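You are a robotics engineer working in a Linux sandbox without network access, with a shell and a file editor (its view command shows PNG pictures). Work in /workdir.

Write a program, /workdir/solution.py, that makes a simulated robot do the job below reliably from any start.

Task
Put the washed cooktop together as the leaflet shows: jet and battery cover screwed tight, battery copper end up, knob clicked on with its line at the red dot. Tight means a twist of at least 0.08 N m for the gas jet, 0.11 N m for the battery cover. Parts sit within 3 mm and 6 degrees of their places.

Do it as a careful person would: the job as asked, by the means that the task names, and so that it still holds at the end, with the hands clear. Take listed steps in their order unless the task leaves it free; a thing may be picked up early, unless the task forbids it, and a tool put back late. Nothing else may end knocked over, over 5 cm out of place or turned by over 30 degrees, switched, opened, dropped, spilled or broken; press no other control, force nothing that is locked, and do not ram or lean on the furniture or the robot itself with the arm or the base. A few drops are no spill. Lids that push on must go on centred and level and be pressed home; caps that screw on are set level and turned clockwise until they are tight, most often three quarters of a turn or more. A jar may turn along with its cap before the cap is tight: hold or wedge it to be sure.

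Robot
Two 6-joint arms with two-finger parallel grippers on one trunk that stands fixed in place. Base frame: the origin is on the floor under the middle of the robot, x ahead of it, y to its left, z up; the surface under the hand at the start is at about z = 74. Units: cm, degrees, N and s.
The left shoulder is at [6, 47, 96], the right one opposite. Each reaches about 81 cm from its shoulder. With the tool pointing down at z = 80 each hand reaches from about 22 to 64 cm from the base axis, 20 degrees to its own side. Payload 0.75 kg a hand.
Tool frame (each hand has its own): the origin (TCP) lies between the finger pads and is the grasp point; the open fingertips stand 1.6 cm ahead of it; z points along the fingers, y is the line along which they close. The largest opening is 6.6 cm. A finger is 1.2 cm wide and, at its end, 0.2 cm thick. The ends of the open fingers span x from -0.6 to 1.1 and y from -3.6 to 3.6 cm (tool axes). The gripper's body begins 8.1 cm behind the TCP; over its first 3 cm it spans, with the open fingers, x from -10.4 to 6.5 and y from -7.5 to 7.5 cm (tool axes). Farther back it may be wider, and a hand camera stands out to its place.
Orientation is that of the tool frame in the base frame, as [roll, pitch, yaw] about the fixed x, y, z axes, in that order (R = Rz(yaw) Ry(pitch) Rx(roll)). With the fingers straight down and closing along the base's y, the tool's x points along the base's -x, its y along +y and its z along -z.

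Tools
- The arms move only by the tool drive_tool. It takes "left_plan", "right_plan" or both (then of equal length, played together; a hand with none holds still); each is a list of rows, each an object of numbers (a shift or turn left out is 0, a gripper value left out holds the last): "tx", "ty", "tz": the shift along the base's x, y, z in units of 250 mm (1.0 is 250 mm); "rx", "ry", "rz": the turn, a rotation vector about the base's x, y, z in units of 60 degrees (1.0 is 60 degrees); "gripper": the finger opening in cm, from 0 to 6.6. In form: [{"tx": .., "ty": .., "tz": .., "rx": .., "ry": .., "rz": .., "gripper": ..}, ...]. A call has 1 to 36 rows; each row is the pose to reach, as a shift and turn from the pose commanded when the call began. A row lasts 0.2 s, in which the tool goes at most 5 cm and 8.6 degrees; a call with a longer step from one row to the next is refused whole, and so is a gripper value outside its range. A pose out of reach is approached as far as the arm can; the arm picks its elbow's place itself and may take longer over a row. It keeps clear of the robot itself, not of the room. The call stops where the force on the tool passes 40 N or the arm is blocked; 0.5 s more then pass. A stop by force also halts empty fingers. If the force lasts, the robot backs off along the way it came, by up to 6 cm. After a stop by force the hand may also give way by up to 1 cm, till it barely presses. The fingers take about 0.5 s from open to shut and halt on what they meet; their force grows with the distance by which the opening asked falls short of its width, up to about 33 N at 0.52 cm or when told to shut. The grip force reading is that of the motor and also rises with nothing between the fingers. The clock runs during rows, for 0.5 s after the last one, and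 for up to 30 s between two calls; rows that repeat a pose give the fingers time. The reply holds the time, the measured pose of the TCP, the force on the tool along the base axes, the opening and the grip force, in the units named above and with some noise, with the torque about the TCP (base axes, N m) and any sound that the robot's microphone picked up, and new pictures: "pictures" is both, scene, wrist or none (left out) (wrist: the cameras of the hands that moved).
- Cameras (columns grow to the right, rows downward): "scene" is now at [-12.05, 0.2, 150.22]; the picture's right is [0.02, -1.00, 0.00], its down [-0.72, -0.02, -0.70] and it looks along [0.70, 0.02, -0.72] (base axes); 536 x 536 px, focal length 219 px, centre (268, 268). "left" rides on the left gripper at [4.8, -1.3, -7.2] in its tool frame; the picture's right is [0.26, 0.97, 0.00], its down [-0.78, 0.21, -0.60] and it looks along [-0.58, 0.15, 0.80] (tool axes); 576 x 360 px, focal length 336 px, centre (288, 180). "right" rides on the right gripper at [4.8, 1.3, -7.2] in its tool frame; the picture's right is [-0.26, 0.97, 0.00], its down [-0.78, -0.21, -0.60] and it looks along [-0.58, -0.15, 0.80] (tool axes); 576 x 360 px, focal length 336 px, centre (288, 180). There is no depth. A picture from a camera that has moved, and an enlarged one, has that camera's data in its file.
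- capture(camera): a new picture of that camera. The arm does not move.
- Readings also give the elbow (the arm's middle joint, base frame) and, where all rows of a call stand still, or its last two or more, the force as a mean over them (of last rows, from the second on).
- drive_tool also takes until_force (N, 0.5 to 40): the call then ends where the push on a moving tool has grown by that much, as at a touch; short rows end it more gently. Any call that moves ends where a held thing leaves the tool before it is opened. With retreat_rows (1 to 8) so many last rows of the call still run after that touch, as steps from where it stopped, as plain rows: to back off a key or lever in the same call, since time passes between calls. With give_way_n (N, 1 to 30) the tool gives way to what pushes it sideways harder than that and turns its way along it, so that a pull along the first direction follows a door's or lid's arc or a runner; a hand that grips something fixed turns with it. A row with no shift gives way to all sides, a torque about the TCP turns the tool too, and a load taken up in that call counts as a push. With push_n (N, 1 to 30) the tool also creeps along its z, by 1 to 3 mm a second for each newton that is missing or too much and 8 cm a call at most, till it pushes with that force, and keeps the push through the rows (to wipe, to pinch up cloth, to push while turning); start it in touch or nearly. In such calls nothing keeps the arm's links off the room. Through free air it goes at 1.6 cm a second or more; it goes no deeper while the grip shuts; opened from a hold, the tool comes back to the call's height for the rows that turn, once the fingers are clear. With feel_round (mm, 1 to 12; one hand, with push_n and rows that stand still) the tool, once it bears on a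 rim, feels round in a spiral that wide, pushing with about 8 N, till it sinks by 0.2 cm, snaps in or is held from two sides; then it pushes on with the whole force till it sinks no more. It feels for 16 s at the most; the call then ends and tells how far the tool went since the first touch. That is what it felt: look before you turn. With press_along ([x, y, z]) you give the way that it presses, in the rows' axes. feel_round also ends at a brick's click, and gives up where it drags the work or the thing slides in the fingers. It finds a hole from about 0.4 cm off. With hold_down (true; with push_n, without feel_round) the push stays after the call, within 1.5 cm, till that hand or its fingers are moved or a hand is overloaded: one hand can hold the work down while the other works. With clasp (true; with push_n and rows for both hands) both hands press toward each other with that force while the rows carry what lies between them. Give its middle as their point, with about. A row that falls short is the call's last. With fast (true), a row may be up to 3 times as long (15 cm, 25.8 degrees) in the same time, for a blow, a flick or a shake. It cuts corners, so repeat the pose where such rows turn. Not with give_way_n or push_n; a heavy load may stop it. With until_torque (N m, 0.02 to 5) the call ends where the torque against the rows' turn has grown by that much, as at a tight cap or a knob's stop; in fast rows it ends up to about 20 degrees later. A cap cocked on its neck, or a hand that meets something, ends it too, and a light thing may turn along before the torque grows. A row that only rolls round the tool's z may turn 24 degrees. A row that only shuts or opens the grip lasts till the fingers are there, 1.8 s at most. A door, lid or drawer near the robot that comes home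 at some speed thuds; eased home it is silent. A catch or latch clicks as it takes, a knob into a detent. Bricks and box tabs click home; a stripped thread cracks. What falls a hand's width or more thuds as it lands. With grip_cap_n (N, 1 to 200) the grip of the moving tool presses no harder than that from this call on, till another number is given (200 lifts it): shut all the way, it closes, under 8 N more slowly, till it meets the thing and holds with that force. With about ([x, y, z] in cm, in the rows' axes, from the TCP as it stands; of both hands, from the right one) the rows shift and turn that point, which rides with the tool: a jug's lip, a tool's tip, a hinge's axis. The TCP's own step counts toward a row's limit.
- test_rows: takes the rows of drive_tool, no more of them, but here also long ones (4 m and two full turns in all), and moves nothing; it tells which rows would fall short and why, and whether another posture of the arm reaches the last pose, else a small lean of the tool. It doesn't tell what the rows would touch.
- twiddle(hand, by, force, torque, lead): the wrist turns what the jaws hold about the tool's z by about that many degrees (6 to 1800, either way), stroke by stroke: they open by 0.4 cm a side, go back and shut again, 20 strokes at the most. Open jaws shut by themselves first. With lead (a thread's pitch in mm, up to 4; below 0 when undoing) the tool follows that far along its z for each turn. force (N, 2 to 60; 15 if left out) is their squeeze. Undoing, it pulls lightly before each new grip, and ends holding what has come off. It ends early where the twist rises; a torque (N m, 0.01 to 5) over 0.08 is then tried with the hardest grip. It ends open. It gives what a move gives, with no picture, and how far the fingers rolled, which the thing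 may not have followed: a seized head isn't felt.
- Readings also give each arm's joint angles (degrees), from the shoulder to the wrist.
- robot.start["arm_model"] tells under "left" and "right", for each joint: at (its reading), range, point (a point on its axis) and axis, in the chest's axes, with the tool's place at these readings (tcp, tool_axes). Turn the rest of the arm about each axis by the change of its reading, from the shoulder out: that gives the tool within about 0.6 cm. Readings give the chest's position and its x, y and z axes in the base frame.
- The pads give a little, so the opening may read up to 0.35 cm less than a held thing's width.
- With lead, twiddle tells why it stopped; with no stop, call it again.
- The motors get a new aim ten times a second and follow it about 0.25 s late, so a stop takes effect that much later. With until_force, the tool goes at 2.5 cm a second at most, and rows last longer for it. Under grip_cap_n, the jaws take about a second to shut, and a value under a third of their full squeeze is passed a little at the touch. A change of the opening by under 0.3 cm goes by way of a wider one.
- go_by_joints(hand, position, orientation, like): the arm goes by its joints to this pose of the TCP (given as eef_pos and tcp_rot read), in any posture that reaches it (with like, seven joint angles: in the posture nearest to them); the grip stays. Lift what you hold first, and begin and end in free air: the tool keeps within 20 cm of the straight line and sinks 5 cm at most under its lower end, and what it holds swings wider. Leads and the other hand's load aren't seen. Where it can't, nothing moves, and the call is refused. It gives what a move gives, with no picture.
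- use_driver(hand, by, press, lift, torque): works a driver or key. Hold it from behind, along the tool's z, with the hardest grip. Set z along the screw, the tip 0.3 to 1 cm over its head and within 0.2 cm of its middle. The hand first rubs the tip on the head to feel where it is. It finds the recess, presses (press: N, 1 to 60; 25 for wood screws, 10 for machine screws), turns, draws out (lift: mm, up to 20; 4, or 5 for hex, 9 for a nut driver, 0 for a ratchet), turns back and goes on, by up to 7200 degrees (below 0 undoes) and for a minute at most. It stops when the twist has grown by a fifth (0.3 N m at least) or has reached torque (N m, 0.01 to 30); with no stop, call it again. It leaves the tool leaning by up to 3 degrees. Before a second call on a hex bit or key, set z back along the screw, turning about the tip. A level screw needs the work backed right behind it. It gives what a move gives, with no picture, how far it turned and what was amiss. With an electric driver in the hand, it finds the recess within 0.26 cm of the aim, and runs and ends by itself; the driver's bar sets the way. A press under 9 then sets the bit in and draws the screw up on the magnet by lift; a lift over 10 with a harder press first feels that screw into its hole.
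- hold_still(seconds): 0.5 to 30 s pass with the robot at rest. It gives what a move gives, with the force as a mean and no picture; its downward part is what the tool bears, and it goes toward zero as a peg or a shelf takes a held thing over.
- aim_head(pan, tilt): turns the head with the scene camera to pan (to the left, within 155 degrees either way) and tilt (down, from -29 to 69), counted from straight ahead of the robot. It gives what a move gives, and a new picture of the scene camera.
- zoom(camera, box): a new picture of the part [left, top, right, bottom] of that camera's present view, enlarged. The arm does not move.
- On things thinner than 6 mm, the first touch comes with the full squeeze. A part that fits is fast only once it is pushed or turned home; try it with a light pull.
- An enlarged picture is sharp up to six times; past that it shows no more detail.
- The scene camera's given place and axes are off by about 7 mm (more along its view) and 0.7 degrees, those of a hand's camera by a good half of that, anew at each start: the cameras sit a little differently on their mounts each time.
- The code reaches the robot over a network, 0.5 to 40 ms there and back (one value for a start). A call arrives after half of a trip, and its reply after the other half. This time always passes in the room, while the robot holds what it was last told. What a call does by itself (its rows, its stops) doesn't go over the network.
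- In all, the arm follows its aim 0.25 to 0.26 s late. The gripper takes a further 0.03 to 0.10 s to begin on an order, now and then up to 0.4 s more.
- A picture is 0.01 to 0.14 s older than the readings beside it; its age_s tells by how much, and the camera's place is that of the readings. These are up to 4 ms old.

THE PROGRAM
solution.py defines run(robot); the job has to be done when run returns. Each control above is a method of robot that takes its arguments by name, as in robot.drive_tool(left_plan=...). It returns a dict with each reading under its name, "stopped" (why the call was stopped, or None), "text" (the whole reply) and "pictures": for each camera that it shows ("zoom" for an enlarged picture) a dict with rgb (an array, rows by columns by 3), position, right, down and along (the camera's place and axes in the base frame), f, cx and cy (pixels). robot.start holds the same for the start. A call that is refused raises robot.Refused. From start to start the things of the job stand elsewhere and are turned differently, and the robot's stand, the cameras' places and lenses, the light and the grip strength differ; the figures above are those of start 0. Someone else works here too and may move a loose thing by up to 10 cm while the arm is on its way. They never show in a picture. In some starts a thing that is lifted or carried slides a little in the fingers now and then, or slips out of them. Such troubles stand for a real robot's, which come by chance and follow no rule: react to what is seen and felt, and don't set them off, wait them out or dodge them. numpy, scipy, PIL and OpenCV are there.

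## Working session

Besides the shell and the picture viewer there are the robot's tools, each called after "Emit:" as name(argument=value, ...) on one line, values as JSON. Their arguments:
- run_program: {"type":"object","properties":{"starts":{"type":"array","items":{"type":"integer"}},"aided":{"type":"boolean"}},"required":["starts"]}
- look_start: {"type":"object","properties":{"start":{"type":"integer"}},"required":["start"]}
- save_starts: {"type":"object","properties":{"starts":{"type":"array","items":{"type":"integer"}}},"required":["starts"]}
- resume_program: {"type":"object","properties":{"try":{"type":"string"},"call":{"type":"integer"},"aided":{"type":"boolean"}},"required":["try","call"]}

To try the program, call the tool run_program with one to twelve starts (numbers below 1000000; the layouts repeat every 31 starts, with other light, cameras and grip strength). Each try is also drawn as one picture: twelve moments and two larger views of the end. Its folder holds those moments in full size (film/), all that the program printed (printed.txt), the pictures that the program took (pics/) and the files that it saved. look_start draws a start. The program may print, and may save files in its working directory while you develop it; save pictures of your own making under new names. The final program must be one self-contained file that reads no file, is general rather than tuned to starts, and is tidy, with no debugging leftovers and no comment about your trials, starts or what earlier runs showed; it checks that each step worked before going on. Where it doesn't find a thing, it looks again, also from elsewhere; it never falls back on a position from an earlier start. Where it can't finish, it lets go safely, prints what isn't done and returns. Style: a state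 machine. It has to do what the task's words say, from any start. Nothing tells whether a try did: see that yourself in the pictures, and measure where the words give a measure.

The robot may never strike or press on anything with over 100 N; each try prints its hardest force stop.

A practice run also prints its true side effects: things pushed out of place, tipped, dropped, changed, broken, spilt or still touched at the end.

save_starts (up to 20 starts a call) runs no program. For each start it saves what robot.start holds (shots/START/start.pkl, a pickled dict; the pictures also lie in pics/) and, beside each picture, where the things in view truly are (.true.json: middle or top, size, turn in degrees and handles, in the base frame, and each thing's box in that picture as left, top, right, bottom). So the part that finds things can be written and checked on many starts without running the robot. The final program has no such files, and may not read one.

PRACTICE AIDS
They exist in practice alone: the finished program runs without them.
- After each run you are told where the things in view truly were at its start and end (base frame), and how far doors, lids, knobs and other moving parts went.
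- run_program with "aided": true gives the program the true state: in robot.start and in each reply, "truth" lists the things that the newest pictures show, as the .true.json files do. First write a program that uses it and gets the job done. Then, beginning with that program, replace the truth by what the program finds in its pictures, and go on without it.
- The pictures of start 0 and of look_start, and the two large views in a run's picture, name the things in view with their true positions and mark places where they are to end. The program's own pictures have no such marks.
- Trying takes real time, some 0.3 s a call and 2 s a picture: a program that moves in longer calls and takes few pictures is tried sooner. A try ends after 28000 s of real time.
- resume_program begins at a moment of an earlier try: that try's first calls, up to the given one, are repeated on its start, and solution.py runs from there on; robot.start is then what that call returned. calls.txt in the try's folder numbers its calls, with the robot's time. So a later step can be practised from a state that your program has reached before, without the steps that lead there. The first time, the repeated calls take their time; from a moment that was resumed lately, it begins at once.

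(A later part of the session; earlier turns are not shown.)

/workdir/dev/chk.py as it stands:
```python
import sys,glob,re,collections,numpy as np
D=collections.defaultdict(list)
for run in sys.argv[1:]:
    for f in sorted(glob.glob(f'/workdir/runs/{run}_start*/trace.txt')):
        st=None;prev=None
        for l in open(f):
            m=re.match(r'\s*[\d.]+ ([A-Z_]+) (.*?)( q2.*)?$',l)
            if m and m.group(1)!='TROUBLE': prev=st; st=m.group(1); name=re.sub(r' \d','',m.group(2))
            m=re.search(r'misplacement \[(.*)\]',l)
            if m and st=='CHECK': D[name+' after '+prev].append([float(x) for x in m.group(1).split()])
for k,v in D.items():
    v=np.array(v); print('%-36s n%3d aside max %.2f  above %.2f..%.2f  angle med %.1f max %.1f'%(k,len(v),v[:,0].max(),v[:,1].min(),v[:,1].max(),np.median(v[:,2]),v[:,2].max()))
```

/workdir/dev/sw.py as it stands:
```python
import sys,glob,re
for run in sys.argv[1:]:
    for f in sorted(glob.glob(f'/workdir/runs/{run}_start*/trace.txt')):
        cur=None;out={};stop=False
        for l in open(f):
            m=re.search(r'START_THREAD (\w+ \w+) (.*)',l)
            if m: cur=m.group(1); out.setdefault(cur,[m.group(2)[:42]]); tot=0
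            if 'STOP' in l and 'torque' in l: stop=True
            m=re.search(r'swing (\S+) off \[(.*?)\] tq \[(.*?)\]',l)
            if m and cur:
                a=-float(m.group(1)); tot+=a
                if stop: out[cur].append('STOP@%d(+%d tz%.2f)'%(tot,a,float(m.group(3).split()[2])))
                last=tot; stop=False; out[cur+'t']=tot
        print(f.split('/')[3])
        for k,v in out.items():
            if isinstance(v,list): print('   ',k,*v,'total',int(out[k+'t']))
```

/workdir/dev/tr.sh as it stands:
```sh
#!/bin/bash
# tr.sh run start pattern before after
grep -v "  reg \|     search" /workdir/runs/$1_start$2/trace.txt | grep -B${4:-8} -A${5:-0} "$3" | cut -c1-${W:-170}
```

Emit:
run_program(starts=[136,137,138,139,140,141,142,143,144,145])

```text
start 136: the program ran to its end; ended at 1752 s after 1028 calls; force stops 0; side effects: none; picture: runs/033_start136/film.png
truly, at the start (base frame, cm): single-burner cooktop middle [41.7, -2.0, 78.3], turned -91.0 degrees; drip guard middle [47.2, 35.3, 75.2], turned -84.0 degrees; burner cup middle [30.7, 21.1, 76.3], turned -165.0 degrees; flame ring middle [43.2, 22.8, 75.1], turned -94.0 degrees; burner crown middle [29.2, 28.9, 75.9], turned -129.0 degrees; burner cap middle [39.1, -51.0, 74.9], turned 38.0 degrees; pan support finger middle [29.1, -25.1, 78.6], turned -90.0 degrees; pan support finger middle [35.1, -25.1, 78.6], turned -90.0 degrees; pan support finger middle [41.1, -25.1, 78.6], turned -90.0 degrees; pan support finger middle [29.1, -38.1, 78.6], turned -90.0 degrees; pan support finger middle [35.1, -38.1, 78.6], turned -90.0 degrees; igniter battery middle [44.4, -40.6, 76.9], turned -126.0 degrees; gas jet middle [53.8, -51.5, 75.0], turned 62.0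 degrees; battery cover middle [36.3, 32.1, 75.7], turned -163.0 degrees; gas knob middle [46.8, -30.7, 75.8], turned -112.0 degrees; cream parts tray middle [39.6, -32.0, 75.7], turned -90.0 degrees
truly, at the end (base frame, cm): single-burner cooktop middle [41.5, -2.3, 78.3], turned -92.0 degrees; drip guard middle [43.9, -2.3, 81.6], turned -60.0 degrees; burner cup middle [44.1, -2.3, 82.7], turned 140.0 degrees; flame ring middle [44.0, -2.3, 84.7], turned -85.0 degrees; burner crown middle [44.1, -2.3, 85.3], turned 52.0 degrees; burner cap middle [44.1, -2.4, 87.0], turned 29.0 degrees; pan support finger middle [51.0, -2.5, 84.9], turned -2.0 degrees; pan support finger middle [46.1, -9.0, 84.9], turned -74.0 degrees; pan support finger middle [38.3, -6.3, 84.9], turned -146.0 degrees; pan support finger middle [46.4, 4.2, 84.9], turned 70.0 degrees; pan support finger middle [38.6, 1.9, 84.9], turned 142.0 degrees; battery cover middle [30.0, 5.3, 82.2], turned -132.0 degrees; gas knob middle [29.9, -8.7, 82.2], turned -91.0 degrees; cream parts tray middle [39.6, -32.0, 75.7], turned -90.0 degrees; cream parts tray middle [41.4, 31.0, 74.8], turned -84.0 degrees
pick: the burner cup is not where it was
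pick: the right arm was stopped: stopped in row 10 (right hand): the held thing left the tool; the commanded pose is now the measured one

start 137: the program ran to its end; ended at 1757 s after 1039 calls; force stops 0; side effects: none; picture: runs/033_start137/film.png
truly, at the start (base frame, cm): single-burner cooktop middle [49.2, -1.5, 78.3], turned -91.0 degrees; drip guard middle [47.7, 35.2, 75.2], turned -11.0 degrees; burner cup middle [32.8, 22.7, 76.3], turned 87.0 degrees; flame ring middle [33.9, 38.6, 75.1], turned -74.0 degrees; burner crown middle [43.9, 19.1, 75.9], turned 45.0 degrees; burner cap middle [59.2, -35.2, 75.4], turned 55.0 degrees; pan support finger middle [34.1, -25.1, 78.6], turned -90.0 degrees; pan support finger middle [40.1, -25.1, 78.6], turned -90.0 degrees; pan support finger middle [46.1, -25.1, 78.6], turned -90.0 degrees; pan support finger middle [34.1, -38.1, 78.6], turned -90.0 degrees; pan support finger middle [40.1, -38.1, 78.6], turned -90.0 degrees; igniter battery middle [50.0, -44.6, 76.9], turned 27.0 degrees; gas jet middle [74.1, -40.4, 75.0], turned -22.0 degrees; battery cover middle [40.9, 48.3, 75.3], turned 103.0 degrees; gas knob middle [52.0, -37.4, 75.8], turned 39.0 degrees; cream parts tray middle [44.6, -32.0, 75.7], turned -90.0 degrees
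truly, at the end (base frame, cm): single-burner cooktop middle [48.9, -1.8, 78.3], turned -92.0 degrees; drip guard middle [51.5, -1.9, 81.6], turned -137.0 degrees; burner cup middle [51.4, -1.8, 82.7], turned -174.0 degrees; flame ring middle [51.4, -1.8, 84.7], turned 40.0 degrees; burner crown middle [51.4, -1.8, 85.3], turned 125.0 degrees; burner cap middle [51.4, -1.8, 87.0], turned -53.0 degrees; pan support finger middle [58.5, -2.0, 84.9], turned -2.0 degrees; pan support finger middle [53.8, 4.7, 84.9], turned 70.0 degrees; pan support finger middle [45.7, -5.8, 84.9], turned -146.0 degrees; pan support finger middle [45.9, 2.4, 84.9], turned 142.0 degrees; pan support finger middle [53.4, -8.6, 84.9], turned -74.0 degrees; battery cover middle [37.4, 5.7, 82.2], turned 178.0 degrees; gas knob middle [37.3, -8.3, 82.2], turned -92.0 degrees; cream parts tray middle [44.5, -32.1, 75.7], turned -90.0 degrees; cream parts tray middle [44.6, 29.0, 74.8], turned -90.0 degrees

start 138: the program ran to its end; ended at 1773 s after 1053 calls; force stops 0; side effects: none; picture: runs/033_start138/film.png
truly, at the start (base frame, cm): single-burner cooktop middle [42.1, -1.5, 78.3], turned -90.0 degrees; drip guard middle [44.8, 35.0, 75.2], turned -89.0 degrees; burner cup middle [29.1, 18.9, 76.3], turned -162.0 degrees; flame ring middle [45.4, 18.8, 75.1], turned -169.0 degrees; burner crown middle [31.0, 27.3, 75.9], turned -145.0 degrees; burner cap middle [62.8, -47.1, 74.9], turned -87.0 degrees; pan support finger middle [29.1, -25.1, 78.6], turned -90.0 degrees; pan support finger middle [35.1, -25.1, 78.6], turned -90.0 degrees; pan support finger middle [41.1, -25.1, 78.6], turned -90.0 degrees; pan support finger middle [29.1, -38.1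, 78.6], turned -90.0 degrees; pan support finger middle [35.1, -38.1, 78.6], turned -90.0 degrees; igniter battery middle [41.5, -44.0, 76.9], turned 113.0 degrees; gas jet middle [43.7, -35.9, 75.4], turned 33.0 degrees; battery cover middle [36.1, 20.7, 75.7], turned 111.0 degrees; gas knob middle [52.1, -33.4, 75.8], turned -66.0 degrees; cream parts tray middle [39.6, -32.0, 75.7], turned -90.0 degrees
truly, at the end (base frame, cm): single-burner cooktop middle [42.0, -1.5, 78.3], turned -90.0 degrees; drip guard middle [44.6, -1.4, 81.6], turned 157.0 degrees; flame ring middle [44.6, -1.6, 84.7], turned 173.0 degrees; burner cap middle [44.6, -1.5, 87.0], turned -10.0 degrees; pan support finger middle [46.7, -8.1, 84.9], turned -72.0 degrees; pan support finger middle [38.9, -5.6, 84.9], turned -144.0 degrees; pan support finger middle [46.7, 5.1, 84.9], turned 72.0 degrees; pan support finger middle [39.0, 2.6, 84.9], turned 144.0 degrees; battery cover middle [30.3, 5.8, 82.2], turned 157.0 degrees; gas knob middle [30.6, -8.2, 82.2], turned -90.0 degrees; cream parts tray middle [39.5, -32.0, 75.7], turned -90.0 degrees; cream parts tray middle [38.9, 29.4, 74.8], turned -89.0 degrees
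align: the drip guard has shifted in the hand
insert: the burner cap does not go in

start 139: the program ran to its end; ended at 1810 s after 1068 calls; force stops 0; side effects: none; picture: runs/033_start139/film.png
truly, at the start (base frame, cm): single-burner cooktop middle [50.4, -1.9, 78.3], turned -92.0 degrees; drip guard middle [56.2, 37.1, 75.2], turned -49.0 degrees; burner cup middle [40.8, 23.0, 76.3], turned -93.0 degrees; flame ring middle [55.5, 17.3, 75.1], turned -126.0 degrees; burner crown middle [40.2, 38.2, 75.9], turned 107.0 degrees; burner cap middle [64.3, -22.4, 75.4], turned -98.0 degrees; pan support finger middle [39.1, -25.1, 78.6], turned -90.0 degrees; pan support finger middle [45.1, -25.1, 78.6], turned -90.0 degrees; pan support finger middle [51.1, -25.1, 78.6], turned -90.0 degrees; pan support finger middle [39.1, -38.1, 78.6], turned -90.0 degrees; pan support finger middle [45.1, -38.1, 78.6], turned -90.0 degrees; igniter battery middle [55.6, -38.8, 76.9], turned -89.0 degrees; gas jet middle [69.3, -40.2, 75.0], turned -131.0 degrees; battery cover middle [40.3, 47.5, 75.3], turned 161.0 degrees; gas knob middle [62.9, -35.1, 75.8], turned -32.0 degrees; cream parts tray middle [49.6, -32.0, 75.7], turned -90.0 degrees
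truly, at the end (base frame, cm): single-burner cooktop middle [50.4, -1.9, 78.3], turned -92.0 degrees; drip guard middle [53.0, -1.9, 81.6], turned -130.0 degrees; burner cup middle [53.0, -2.0, 82.7], turned -6.0 degrees; flame ring middle [53.0, -2.0, 84.7], turned -68.0 degrees; burner cap middle [52.9, -2.0, 87.0], turned -55.0 degrees; pan support finger middle [47.5, 2.3, 84.9], turned 142.0 degrees; pan support finger middle [47.2, -5.8, 84.9], turned -146.0 degrees; pan support finger middle [55.4, 4.6, 84.9], turned 70.0 degrees; pan support finger middle [54.9, -8.7, 84.9], turned -74.0 degrees; battery cover middle [39.0, 5.8, 82.2], turned 117.0 degrees; gas knob middle [38.7, -8.2, 82.2], turned -92.0 degrees; cream parts tray middle [49.5, -32.2, 75.7], turned -90.0 degrees; cream parts tray middle [49.6, 29.0, 74.8], turned -90.0 degrees
choose: the drip guard is not where it was
pick: the fingers meet something on their way to the burner cap

start 140: the program ran to its end; ended at 1812 s after 1090 calls; force stops 0; side effects: none; picture: runs/033_start140/film.png
truly, at the start (base frame, cm): single-burner cooktop middle [52.1, -1.5, 78.3], turned -90.0 degrees; drip guard middle [48.8, 35.1, 75.2], turned 90.0 degrees; burner cup middle [44.6, 22.4, 76.3], turned 5.0 degrees; flame ring middle [61.8, 23.8, 75.1], turned -72.0 degrees; burner cap middle [63.3, -25.8, 75.3], turned 88.0 degrees; pan support finger middle [39.1, -25.1, 78.6], turned -90.0 degrees; pan support finger middle [45.1, -25.1, 78.6], turned -90.0 degrees; pan support finger middle [51.1, -25.1, 78.6], turned -90.0 degrees; pan support finger middle [39.1, -38.1, 78.6], turned -90.0 degrees; pan support finger middle [45.1, -38.1, 78.6], turned -90.0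 degrees; igniter battery middle [48.9, -41.7, 76.9], turned 85.0 degrees; gas jet middle [56.6, -50.7, 75.0], turned -34.0 degrees; battery cover middle [35.2, 47.1, 75.3], turned 86.0 degrees; gas knob middle [56.4, -31.5, 75.8], turned -29.0 degrees; cream parts tray middle [49.6, -32.0, 75.7], turned -90.0 degrees; cream parts tray middle [49.6, 29.0, 74.8], turned -90.0 degrees
truly, at the end (base frame, cm): single-burner cooktop middle [52.0, -1.5, 78.3], turned -90.0 degrees; drip guard middle [54.5, -1.6, 81.6], turned -4.0 degrees; burner cup middle [54.6, -1.5, 82.7], turned 74.0 degrees; flame ring middle [54.5, -1.4, 84.7], turned -81.0 degrees; burner cap middle [54.5, -1.5, 87.0], turned 149.0 degrees; pan support finger middle [61.5, -1.6, 84.9], turned 0.0 degrees; pan support finger middle [48.9, 2.6, 84.9], turned 144.0 degrees; pan support finger middle [48.9, -5.6, 84.9], turned -144.0 degrees; pan support finger middle [56.7, 5.1, 84.9], turned 72.0 degrees; pan support finger middle [56.7, -8.2, 84.9], turned -72.0 degrees; battery cover middle [40.3, 5.7, 82.2], turned 120.0 degrees; gas knob middle [40.5, -8.3, 82.2], turned -90.0 degrees; cream parts tray middle [49.6, -32.0, 75.7], turned -90.0 degrees; cream parts tray middle [49.6, 29.0, 74.8], turned -90.0 degrees

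start 141: the program ran to its end; ended at 1994 s after 1191 calls; force stops 0; side effects: none; picture: runs/033_start141/film.png
truly, at the start (base frame, cm): single-burner cooktop middle [52.1, -1.5, 78.3], turned -90.0 degrees; drip guard middle [56.9, 32.2, 75.2], turned 163.0 degrees; burner cup middle [36.5, 20.3, 76.3], turned -169.0 degrees; flame ring middle [55.0, 16.8, 75.1], turned 48.0 degrees; burner crown middle [35.9, 40.2, 75.9], turned -35.0 degrees; burner cap middle [68.2, -18.6, 74.9], turned 127.0 degrees; pan support finger middle [39.1, -25.1, 78.6], turned -90.0 degrees; pan support finger middle [45.1, -25.1, 78.6], turned -90.0 degrees; pan support finger middle [51.1, -25.1, 78.6], turned -90.0 degrees; pan support finger middle [39.1, -38.1, 78.6], turned -90.0 degrees; pan support finger middle [45.1, -38.1, 78.6], turned -90.0 degrees; igniter battery middle [45.9, -43.8, 76.9], turned 28.0 degrees; gas jet middle [58.8, -39.2, 75.4], turned 134.0 degrees; battery cover middle [43.0, 36.4, 75.7], turned 114.0 degrees; gas knob middle [56.2, -33.7, 75.8], turned 6.0 degrees; cream parts tray middle [49.6, -32.0, 75.7], turned -90.0 degrees
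truly, at the end (base frame, cm): single-burner cooktop middle [52.1, -1.5, 78.3], turned -90.0 degrees; drip guard middle [54.6, -1.5, 81.6], turned 177.0 degrees; burner cup middle [54.6, -1.5, 82.7], turned -60.0 degrees; flame ring middle [54.5, -1.5, 84.7], turned 77.0 degrees; burner crown middle [54.6, -1.5, 85.3], turned 73.0 degrees; burner cap middle [54.6, -1.6, 87.0], turned 137.0 degrees; pan support finger middle [61.6, -1.5, 84.9], turned 0.0 degrees; pan support finger middle [49.0, 2.6, 84.9], turned 144.0 degrees; pan support finger middle [49.0, -5.6, 84.9], turned -144.0 degrees; pan support finger middle [56.8, 5.1, 84.9], turned 72.0 degrees; pan support finger middle [56.8, -8.1, 84.9], turned -72.0 degrees; battery cover middle [40.3, 5.7, 82.2], turned 131.0 degrees; gas knob middle [40.6, -8.3, 82.2], turned -91.0 degrees; cream parts tray middle [48.9, -32.5, 75.7], turned -90.0 degrees; cream parts tray middle [49.3, 28.7, 74.8], turned -91.0 degrees
pick: the fingers meet something on their way to the burner cap

start 142: the program ran to its end; ended at 1724 s after 1016 calls; force stops 0; side effects: none; picture: runs/033_start142/film.png
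truly, at the start (base frame, cm): single-burner cooktop middle [42.8, -1.3, 78.3], turned -91.0 degrees; drip guard middle [45.6, 34.5, 75.2], turned -90.0 degrees; burner cup middle [33.8, 17.5, 76.3], turned 104.0 degrees; flame ring middle [48.8, 21.1, 75.1], turned 77.0 degrees; burner crown middle [26.1, 39.6, 75.9], turned 167.0 degrees; burner cap middle [46.1, -43.7, 75.3], turned 47.0 degrees; pan support finger middle [27.7, -25.2, 78.6], turned -92.0 degrees; pan support finger middle [33.7, -25.4, 78.6], turned -92.0 degrees; pan support finger middle [39.7, -25.6, 78.6], turned -92.0 degrees; pan support finger middle [27.3, -38.2, 78.6], turned -92.0 degrees; pan support finger middle [33.3, -38.4, 78.6], turned -92.0 degrees; igniter battery middle [42.4, -34.3, 76.9], turned -145.0 degrees; gas jet middle [50.4, -37.2, 75.4], turned -141.0 degrees; battery cover middle [33.7, 35.9, 75.7], turned 25.0 degrees; gas knob middle [59.7, -27.6, 75.4], turned -141.0 degrees; cream parts tray middle [38.0, -32.4, 75.7], turned -92.0 degrees
truly, at the end (base frame, cm): single-burner cooktop middle [42.8, -1.1, 78.3], turned -92.0 degrees; drip guard middle [45.5, -1.2, 81.6], turned -37.0 degrees; burner cup middle [45.4, -1.2, 82.7], turned 142.0 degrees; flame ring middle [45.4, -1.0, 84.7], turned 55.0 degrees; burner cap middle [45.4, -1.2, 87.0], turned 45.0 degrees; pan support finger middle [47.3, -7.9, 84.9], turned -74.0 degrees; pan support finger middle [39.6, -5.1, 84.9], turned -146.0 degrees; pan support finger middle [47.7, 5.4, 84.9], turned 70.0 degrees; pan support finger middle [39.9, 3.1, 84.9], turned 142.0 degrees; battery cover middle [31.3, 6.5, 82.2], turned 55.0 degrees; gas knob middle [31.2, -7.5, 82.2], turned -92.0 degrees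; cream parts tray middle [37.9, -32.4, 75.7], turned -92.0 degrees; cream parts tray middle [39.6, 29.0, 74.8], turned -90.0 degrees

start 143: the program ran to its end; ended at 1825 s after 1097 calls; force stops 0; side effects: none; picture: runs/033_start143/film.png
truly, at the start (base frame, cm): single-burner cooktop middle [47.1, -1.5, 78.3], turned -90.0 degrees; drip guard middle [52.1, 40.4, 75.2], turned 45.0 degrees; burner cup middle [36.3, 21.7, 76.3], turned 22.0 degrees; flame ring middle [58.0, 23.4, 75.1], turned -108.0 degrees; burner crown middle [49.2, 22.3, 75.9], turned 35.0 degrees; burner cap middle [56.0, -54.0, 74.9], turned -127.0 degrees; pan support finger middle [34.1, -25.1, 78.6], turned -90.0 degrees; pan support finger middle [40.1, -25.1, 78.6], turned -90.0 degrees; pan support finger middle [46.1, -25.1, 78.6], turned -90.0 degrees; pan support finger middle [34.1, -38.1, 78.6], turned -90.0 degrees; pan support finger middle [40.1, -38.1, 78.6], turned -90.0 degrees; igniter battery middle [45.1, -36.3, 76.9], turned 47.0 degrees; gas jet middle [69.9, -43.8, 75.0], turned -3.0 degrees; battery cover middle [36.0, 31.0, 75.7], turned 132.0 degrees; gas knob middle [57.9, -31.6, 75.8], turned -72.0 degrees; cream parts tray middle [44.6, -32.0, 75.7], turned -90.0 degrees
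truly, at the end (base frame, cm): single-burner cooktop middle [47.0, -1.5, 78.3], turned -90.0 degrees; drip guard middle [49.6, -1.4, 81.6], turned 29.0 degrees; burner cup middle [49.5, -1.5, 82.7], turned -69.0 degrees; flame ring middle [49.5, -1.5, 84.7], turned -128.0 degrees; burner crown middle [49.6, -1.5, 85.3], turned -14.0 degrees; burner cap middle [49.5, -1.5, 87.0], turned -44.0 degrees; pan support finger middle [43.9, 2.6, 84.9], turned 144.0 degrees; pan support finger middle [56.5, -1.5, 84.9], turned 0.0 degrees; pan support finger middle [43.9, -5.6, 84.9], turned -144.0 degrees; pan support finger middle [51.7, -8.1, 84.9], turned -72.0 degrees; pan support finger middle [51.7, 5.1, 84.9], turned 72.0 degrees; battery cover middle [35.3, 5.7, 82.2], turned 98.0 degrees; gas knob middle [35.5, -8.3, 82.2], turned -90.0 degrees; cream parts tray middle [44.5, -32.1, 75.7], turned -90.0 degrees; cream parts tray middle [47.6, 32.5, 74.8], turned -89.0 degrees
insert: the pan support 2 does not go in

start 144: the program ran to its end; ended at 1849 s after 1036 calls; force stops 0; side effects: none; picture: runs/033_start144/film.png
truly, at the start (base frame, cm): single-burner cooktop middle [44.5, -6.2, 78.3], turned -92.0 degrees; drip guard middle [50.6, 29.5, 75.2], turned -90.0 degrees; burner cup middle [34.8, 17.5, 76.3], turned -171.0 degrees; flame ring middle [45.1, 17.1, 75.1], turned 169.0 degrees; burner crown middle [54.4, 10.6, 75.9], turned 75.0 degrees; burner cap middle [73.3, -39.0, 74.9], turned 173.0 degrees; pan support finger middle [34.1, -30.1, 78.6], turned -90.0 degrees; pan support finger middle [40.1, -30.1, 78.6], turned -90.0 degrees; pan support finger middle [46.1, -30.1, 78.6], turned -90.0 degrees;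 pan support finger middle [34.1, -43.1, 78.6], turned -90.0 degrees; pan support finger middle [40.1, -43.1, 78.6], turned -90.0 degrees; igniter battery middle [56.2, -58.1, 76.5], turned -165.0 degrees; gas jet middle [50.3, -45.6, 75.4], turned 36.0 degrees; battery cover middle [39.3, 30.2, 75.7], turned -122.0 degrees; gas knob middle [54.4, -34.7, 75.8], turned 39.0 degrees; cream parts tray middle [44.6, -37.0, 75.7], turned -90.0 degrees
truly, at the end (base frame, cm): single-burner cooktop middle [44.3, -6.3, 78.3], turned -94.0 degrees; drip guard middle [46.8, -6.4, 81.6], turned 150.0 degrees; burner cup middle [46.8, -6.5, 82.7], turned -77.0 degrees; flame ring middle [46.8, -6.6, 84.7], turned -107.0 degrees; burner cap middle [46.9, -6.6, 87.0], turned -150.0 degrees; pan support finger middle [53.8, -7.0, 84.9], turned -4.0 degrees; pan support finger middle [48.5, -13.3, 84.9], turned -76.0 degrees; pan support finger middle [49.4, 0.0, 84.9], turned 68.0 degrees; pan support finger middle [41.5, -2.0, 84.9], turned 140.0 degrees; pan support finger middle [41.0, -10.2, 84.9], turned -148.0 degrees; battery cover middle [33.1, 1.6, 82.2], turned -93.0 degrees; gas knob middle [32.4, -12.4, 82.2], turned -94.0 degrees; cream parts tray middle [44.7, -37.0, 75.7], turned -90.0 degrees; cream parts tray middle [44.6, 24.0, 74.8], turned -90.0 degrees
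choose: the burner cap is not where it was

start 145: the program ran to its end; ended at 1741 s after 1014 calls; force stops 0; side effects: none; picture: runs/033_start145/film.png
truly, at the start (base frame, cm): single-burner cooktop middle [42.1, -1.5, 78.3], turned -90.0 degrees; drip guard middle [51.1, 36.9, 75.2], turned -162.0 degrees; burner cup middle [38.7, 22.2, 76.3], turned -77.0 degrees; flame ring middle [54.1, 19.9, 75.1], turned 81.0 degrees; burner crown middle [29.8, 21.5, 75.9], turned 103.0 degrees; burner cap middle [49.2, -51.4, 74.9], turned 88.0 degrees; pan support finger middle [29.1, -25.1, 78.6], turned -90.0 degrees; pan support finger middle [35.1, -25.1, 78.6], turned -90.0 degrees; pan support finger middle [41.1, -25.1, 78.6], turned -90.0 degrees; pan support finger middle [29.1, -38.1, 78.6], turned -90.0 degrees; pan support finger middle [35.1, -38.1, 78.6], turned -90.0 degrees; igniter battery middle [39.4, -45.3, 76.9], turned 30.0 degrees; gas jet middle [69.1, -40.8, 75.0], turned 134.0 degrees; battery cover middle [29.6, 33.0, 75.7], turned 126.0 degrees; gas knob middle [52.9, -36.9, 75.8], turned -38.0 degrees; cream parts tray middle [39.6, -32.0, 75.7], turned -90.0 degrees
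truly, at the end (base frame, cm): single-burner cooktop middle [42.1, -1.5, 78.3], turned -90.0 degrees; drip guard middle [44.5, -1.5, 81.6], turned 126.0 degrees; burner cup middle [44.5, -1.5, 82.7], turned -134.0 degrees; flame ring middle [44.5, -1.4, 84.7], turned 39.0 degrees; burner cap middle [44.5, -1.5, 87.0], turned 108.0 degrees; pan support finger middle [51.6, -1.5, 84.9], turned 0.0 degrees; pan support finger middle [46.7, -8.1, 84.9], turned -72.0 degrees; pan support finger middle [39.0, -5.6, 84.9], turned -144.0 degrees; pan support finger middle [46.8, 5.1, 84.9], turned 72.0 degrees; pan support finger middle [39.0, 2.6, 84.9], turned 144.0 degrees; battery cover middle [30.3, 5.8, 82.2], turned -134.0 degrees; gas knob middle [30.6, -8.2, 82.2], turned -90.0 degrees; cream parts tray middle [39.5, -32.0, 75.7], turned -90.0 degrees; cream parts tray middle [42.6, 31.5, 74.8], turned -96.0 degrees
choose: the burner cup is not where it was
```

```bash
cd /workdir; python3 dev/sw.py 033; python3 dev/chk.py 033; python3 dev/final_pics.py 033; dev/tr.sh 033 139 "fingers meet" 22 14; echo; dev/tr.sh 033 141 "fingers meet" 26 14
```

```text
033_start136
    gas jet q2=56 right str100 pinch0 lean17 az99 cost STOP@1072(+10 tz-0.17) STOP@1076(+3 tz-0.23) total 1076
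    battery cover q2=86 left str120 pinch0 lean6 az-1 cost0. STOP@717(+117 tz-0.03) STOP@718(+1 tz-0.10) total 718
033_start137
    gas jet q2=57 right str90 pinch0 lean41 az89 cost1 STOP@1124(+39 tz-0.01) STOP@1162(+37 tz-0.06) total 1162
    battery cover q2=78 left str120 pinch0 lean12 az9 cost0. STOP@718(+116 tz-0.09) STOP@718(+0 tz-0.08) total 718
033_start138
    gas jet q2=55 right str100 pinch0 lean18 az99 cost STOP@1136(+35 tz-0.06) total 1434
    battery cover q2=87 left str120 pinch0 lean6 az9 cost0.8 STOP@711(+113 tz0.03) STOP@715(+3 tz-0.19) total 715
033_start139
    gas jet q2=59 right str70 pinch0 lean35 az77 cost1 STOP@1099(+35 tz-0.13) STOP@1225(+36 tz-0.14) total 1225
    battery cover q2=76 left str120 pinch0 lean12 az7 cost0. STOP@719(+116 tz-0.12) STOP@720(+1 tz-0.10) total 720
033_start140
    gas jet q2=48 right str70 pinch0 lean36 az80 cost2 STOP@1091(+38 tz-0.08) STOP@1311(+10 tz-0.29) total 1311
    battery cover q2=67 left str120 pinch0 lean6 az10 cost0. STOP@716(+115 tz-0.13) STOP@743(+27 tz-0.16) total 743
033_start141
    gas jet q2=50 right str70 pinch0 lean41 az80 cost2 STOP@1208(+14 tz-0.13) STOP@1292(+14 tz-0.12) total 1292
    battery cover q2=72 left str120 pinch0 lean11 az10 cost0 STOP@723(+3 tz-0.22) STOP@736(+12 tz-0.16) total 736
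033_start142
    gas jet q2=53 right str100 pinch0 lean18 az98 cost STOP@1227(+20 tz-0.04) STOP@1249(+22 tz-0.12) total 1249
    battery cover q2=87 left str120 pinch0 lean5 az-1 cost0. STOP@716(+116 tz0.01) STOP@738(+22 tz-0.13) total 738
033_start143
    gas jet q2=55 right str90 pinch0 lean30 az89 cost1 total 1353
    battery cover q2=82 left str120 pinch0 lean11 az9 cost0. STOP@736(+17 tz-0.19) STOP@751(+14 tz-0.11) total 751
033_start144
    gas jet q2=52 right str120 pinch0 lean11 az108 cos STOP@1103(+100 tz-0.18) STOP@1329(+6 tz-0.11) total 1329
    battery cover q2=72 left str120 pinch0 lean6 az-2 cost0. STOP@723(+1 tz-0.22) STOP@728(+5 tz-0.23) total 728
033_start145
    gas jet q2=59 right str120 pinch0 lean30 az110 cos STOP@1215(+11 tz-0.23) STOP@1226(+11 tz-0.20) total 1226
    battery cover q2=89 left str120 pinch0 lean6 az0 cost0.7 STOP@720(+2 tz-0.20) STOP@723(+2 tz-0.16) total 723
gas jet after START_THREAD           n 10 aside max 0.04  above 0.28..0.30  angle med 0.7 max 1.3
gas jet after TIGHTEN                n 10 aside max 0.03  above 0.01..0.04  angle med 0.4 max 1.4
drip guard after INSERT              n 10 aside max 0.21  above -0.04..0.01  angle med 0.2 max 0.5
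burner cup after INSERT              n 10 aside max 0.10  above -0.01..0.02  angle med 0.2 max 0.6
flame ring after INSERT              n 11 aside max 0.26  above -0.00..0.04  angle med 0.2 max 0.4
burner crown after INSERT            n 10 aside max 0.20  above -0.01..0.02  angle med 0.3 max 0.9
burner cap after INSERT              n 10 aside max 0.12  above -0.05..-0.02  angle med 0.6 max 1.1
pan support after INSERT             n 50 aside max 0.20  above -0.19..0.05  angle med 1.8 max 2.4
battery after INSERT                 n 10 aside max 0.06  above 0.02..0.04  angle med 0.4 max 0.7
knob after CLICK                     n 10 aside max 0.03  above 0.02..0.06  angle med 0.9 max 1.5
battery cover after START_THREAD     n 10 aside max 0.03  above 0.32..0.34  angle med 1.4 max 1.7
battery cover after TIGHTEN          n 10 aside max 0.05  above -0.03..0.02  angle med 1.1 max 1.6
033_start136 surveys at [(63, 187.2), (305, 608.1), (712, 1238.5)]
033_start137 surveys at [(63, 187.8)]
033_start138 surveys at [(63, 190.7)]
033_start139 surveys at [(64, 186.9), (300, 589.0), (536, 951.5)]
033_start140 surveys at [(60, 179.9)]
033_start141 surveys at [(60, 173.3), (577, 976.5)]
033_start142 surveys at [(63, 184.5)]
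033_start143 surveys at [(63, 186.6)]
033_start144 surveys at [(63, 199.3), (523, 1041.1)]
033_start145 surveys at [(62, 185.2), (313, 620.4)]
 826.2 INSERT burner crown
 827.4    push [ 0.01 -0.03 -0.3   0.4   0.47 -0.  ] h 1.93 F [-1  2  2] lag [0.8  0.45]
 828.3    push [-0.01  0.04 -0.3   0.31  0.5  -0.26] h 1.77 F [ 2 -3  4] lag [0.92 0.32]
 829.2    push [ 0.02  0.09  0.    0.5   0.47 -0.14] h 1.71 F [-6  4  0] lag [ 0.95 -0.38]
 830.2    push [ 0.01  0.02 -0.3   0.27  0.58 -0.13] h 1.22 F [-4  3  2] lag [0.8  0.28]
 831.1    push [ 0.05 -0.   -0.3   0.15  0.38 -0.09] h 0.99 F [0 0 4] lag [0.8  0.42]
 832.0    push [ 0.02  0.06 -0.3   0.33  0.35 -0.12] h 0.8 F [ 2 -2  3] lag [0.94 0.34]
 833.0    push [-0.04 -0.02 -0.3   0.19  0.46 -0.26] h 0.57 F [0 1 3] lag [0.96 0.45]
 833.9    push [-0.04 -0.02 -0.3   0.13  0.42 -0.32] h 0.38 F [ 3 -2  4] lag [1.16 0.22]
 834.9    push [-0.04 -0.02 -0.3   0.22  0.58 -0.32] h 0.04 F [ 1 -2  4] lag [1.11 0.22]
 834.9   advance left -0.06 dt 8.7
 834.9 CHECK burner crown
 836.9   grip left 4.5 -> 4.52 0.1 
 838.9   snap o023_check_crown.jpg score 0.63 moved [-0.03 -0.   -0.05  0.    0.73 -0.  ] at [52.47 -1.8  85.3 ] tilt 0.33
 838.9   misplacement [ 0.05 -0.    0.33]
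 838.9 CHOOSE burner cap
 854.0   snap o024_closer_cap.jpg score 0.69 moved [-0.41  0.19  0.39  1.39  0.91  0.7 ] at [ 63.76 -22.3   75.41] tilt 25.42
 854.0 PICK burner cap q2=32 right str0 pinch0 lean13 az75 cost3.8
 866.8   snap o025_pick_cap.jpg score 0.73 moved [ 0.09  0.   -0.03 -0.66 -0.51 -0.34] at [ 63.84 -22.28  75.38] tilt 25.87
 868.9    push [ 0.29  0.36 -0.38  0.32 -1.29 -0.07] h -7.13 F [6 1 1] lag [ 0.8  -0.22]
 868.9   advance left 2.32 dt 0.9
 870.8   grip right 4.9 -> 4.86 0.1 
 872.7 TROUBLE the fingers meet something on their way to the burner cap
 872.7 RECOVER burner cap
 872.7 SURVEY burner cap
 880.4   found [('support', [38.5, -25.0, 78.6], 0), ('support', [44.5, -25.0, 78.6], 0), ('support', [50.5, -25.0, 78.6], 0), ('support', [38.5, -38.0, 78.6], 0), ('supp
 880.4 CHOOSE burner cap
 893.0   snap o026_closer_cap.jpg score 0.67 moved [ 0.07  0.01  0.   -0.25 -0.19 -0.13] at [ 63.78 -22.31  75.42] tilt 25.52
 893.0 PICK burner cap q2=81 right str0 pinch0 lean43 az4 cost1.7
 910.1   snap o027_pick_cap.jpg score 0.77 moved [ 0.03  0.01 -0.03 -0.22  0.03 -0.1 ] at [ 63.8  -22.3   75.39] tilt 25.47
 912.1    push [-0.01  0.   -0.5  -0.33  0.04 -0.24] h -6.6 F [1 2 4] lag [0.99 0.22]
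 913.1    push [ 0.02 -0.   -0.5  -0.38  0.05 -0.5 ] h -7.12 F [-2 -1  4] lag [1.03 0.26]
 914.0    push [ 0.08  0.01 -0.5  -0.36 -0.16 -0.64] h -7.6 F [0 1 3] lag [0.93 0.28]
 914.9    push [-0.03 -0.04 -0.5  -0.88  0.21 -0.7 ] h -8.12 F [0 1 3] lag [0.88 0.31]
 915.9    push [-0.02 -0.01 -0.3  -0.88  0.16 -0.76] h -8.45 F [-7 -4  6] lag [ 0.95 -0.43]
 916.9    push [ 0.03  0.13 -0.3  -0.58  0.22 -0.33] h -8.57 F [-5 -4  5] lag [ 1.1  -0.41]
 917.9    push [-0.   -0.07 -0.2  -0.94  0.34 -0.74] h -8.86 F [-6 -4  5] lag [ 1.05 -0.59]

 849.0    push [ 0.01  0.04 -0.2   0.63  0.48  0.54] h 0.88 F [-7 11  2] lag [0.91 0.29]
 850.0    push [ 0.03 -0.11 -0.3   0.31  0.18  0.11] h 0.89 F [-1  0  3] lag [1.11 0.27]
 850.9    push [-0.01  0.07 -0.2   0.76  0.41  0.36] h 0.47 F [-6  6  2] lag [0.98 0.29]
 851.8    push [ 0.04 -0.08 -0.3   0.32  0.18  0.05] h 0.36 F [ 1 -1  4] lag [1.08 0.33]
 852.8    push [-0.    0.06 -0.2   0.7   0.28  0.43] h 0.14 F [ 2 -1  2] lag [1.04 0.39]
 852.8   advance left 0.04 dt 10.5
 852.8 CHECK burner crown
 854.9   grip left 4.5 -> 4.54 0.2 
 856.8   snap o021_check_crown.jpg score 0.57 moved [-0.04  0.03 -0.11  0.63 -0.58  0.01] at [55.21 -0.94 85.32] tilt 0.86
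 856.8   misplacement [0.05 0.02 0.86]
 856.8 CHOOSE burner cap
 877.8   snap o022_closer_cap.jpg score 0.63 moved [-0.03 -0.14 -0.03 -0.03  0.69  0.  ] at [ 68.87 -18.16  74.87] tilt 0.69
 877.8 PICK burner cap q2=47 right str0 pinch0 lean35 az35 cost1.3
 890.2   snap o023_pick_cap.jpg score 0.73 moved [-0.01  0.01 -0.01  0.12 -0.84 -0.  ] at [ 68.84 -18.16  74.86] tilt 0.17
 891.4    push [-0.05  0.05 -0.42  0.3  -1.16 -0.11] h -7.74 F [-16  -8   4] lag [ 0.98 -0.84]
 892.3    push [ 0.17  0.03 -0.3   0.44 -1.29  0.2 ] h -8.03 F [-17  -8   4] lag [ 0.8  -0.25]
 893.3    push [ 0.02  0.01 -0.39  0.44 -0.83  0.12] h -8.32 F [-17  -8   4] lag [ 1.01 -0.59]
 894.2    push [-0.02 -0.01 -0.43  0.27 -0.39 -0.17] h -8.81 F [-14  -7   3] lag [ 0.8 -0.3]
 895.2    push [-0.02  0.02 -0.25  0.35 -0.24 -0.13] h -9.0 F [-15  -7   5] lag [ 0.92 -0.48]
 896.1    push [-0.04  0.04 -0.26  0.13 -0.19  0.22] h -9.2 F [-17  -8   5] lag [ 0.85 -0.24]
 897.1    push [-0.08  0.04 -0.28  0.17 -0.06  0.14] h -9.22 F [-17  -9   7] lag [ 1.31 -0.7 ]
 898.0    push [-0.1   0.02 -0.21  0.16 -0.06  0.06] h -9.31 F [-18  -8   7] lag [ 1.26 -0.4 ]
 899.0    push [-0.11  0.   -0.23 -0.03 -0.2   0.02] h -9.4 F [-17  -9   7] lag [ 1.22 -0.22]
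 899.9    push [-0.13 -0.01 -0.24  0.   -0.28  0.13] h -9.4 F [-18 -10   8] lag [ 1.5  -0.35]
 899.9   advance left 0.52 dt 9.7
 901.8   grip right 4.9 -> 4.86 0.1 
 903.8 TROUBLE the fingers meet something on their way to the burner cap
 903.8 RECOVER burner cap
 903.8 SURVEY burner cap
 909.0   found [('support', [39.7, -24.7, 78.6], 0), ('support', [45.7, -24.7, 78.6], 0), ('support', [51.7, -24.7, 78.6], 0), ('support', [39.8, -37.8, 78.6], 0), ('supp
 909.0 CHOOSE burner cap
 921.9   snap o024_closer_cap.jpg score 0.69 moved [-0.11 -0.15 -0.02 -0.16 -0.82  0.  ] at [ 68.79 -18.17  74.85] tilt 0.23
 921.9 PICK burner cap q2=57 right str0 pinch0 lean42 az31 cost1.7
 933.0   snap o025_pick_cap.jpg score 0.66 moved [ 0.09  0.    0.02  0.2  -0.5   0.  ] at [ 68.87 -18.17  74.87] tilt 0.64
 935.1    push [-0.05 -0.05 -0.44 -0.18  0.42  0.03] h -7.87 F [-14  -7   5] lag [ 0.95 -0.28]
 936.0    push [-0.01  0.   -0.38 -0.07  0.42  0.09] h -8.22 F [-15  -7   4] lag [ 0.83 -0.22]
 937.0    push [-0.02 -0.05 -0.41 -0.09  0.49  0.11] h -8.59 F [-15  -7   6] lag [ 0.88 -0.27]
 937.9    push [-0.   -0.03 -0.39 -0.14  0.46  0.04] h -9.02 F [-14  -7   6] lag [ 0.93 -0.46]
 938.9    push [ 0.04  0.01 -0.19 -0.08  0.47  0.44] h -9.18 F [-16  -7   4] lag [ 0.8  -0.22]
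 939.8    push [-0.03 -0.02 -0.25 -0.02  0.63  0.21] h -9.31 F [-16  -7   6] lag [ 0.93 -0.39]
 940.8    push [-0.06 -0.02 -0.28 -0.11  0.75  0.15] h -9.41 F [-16  -7   7] lag [ 1.07 -0.49]
```

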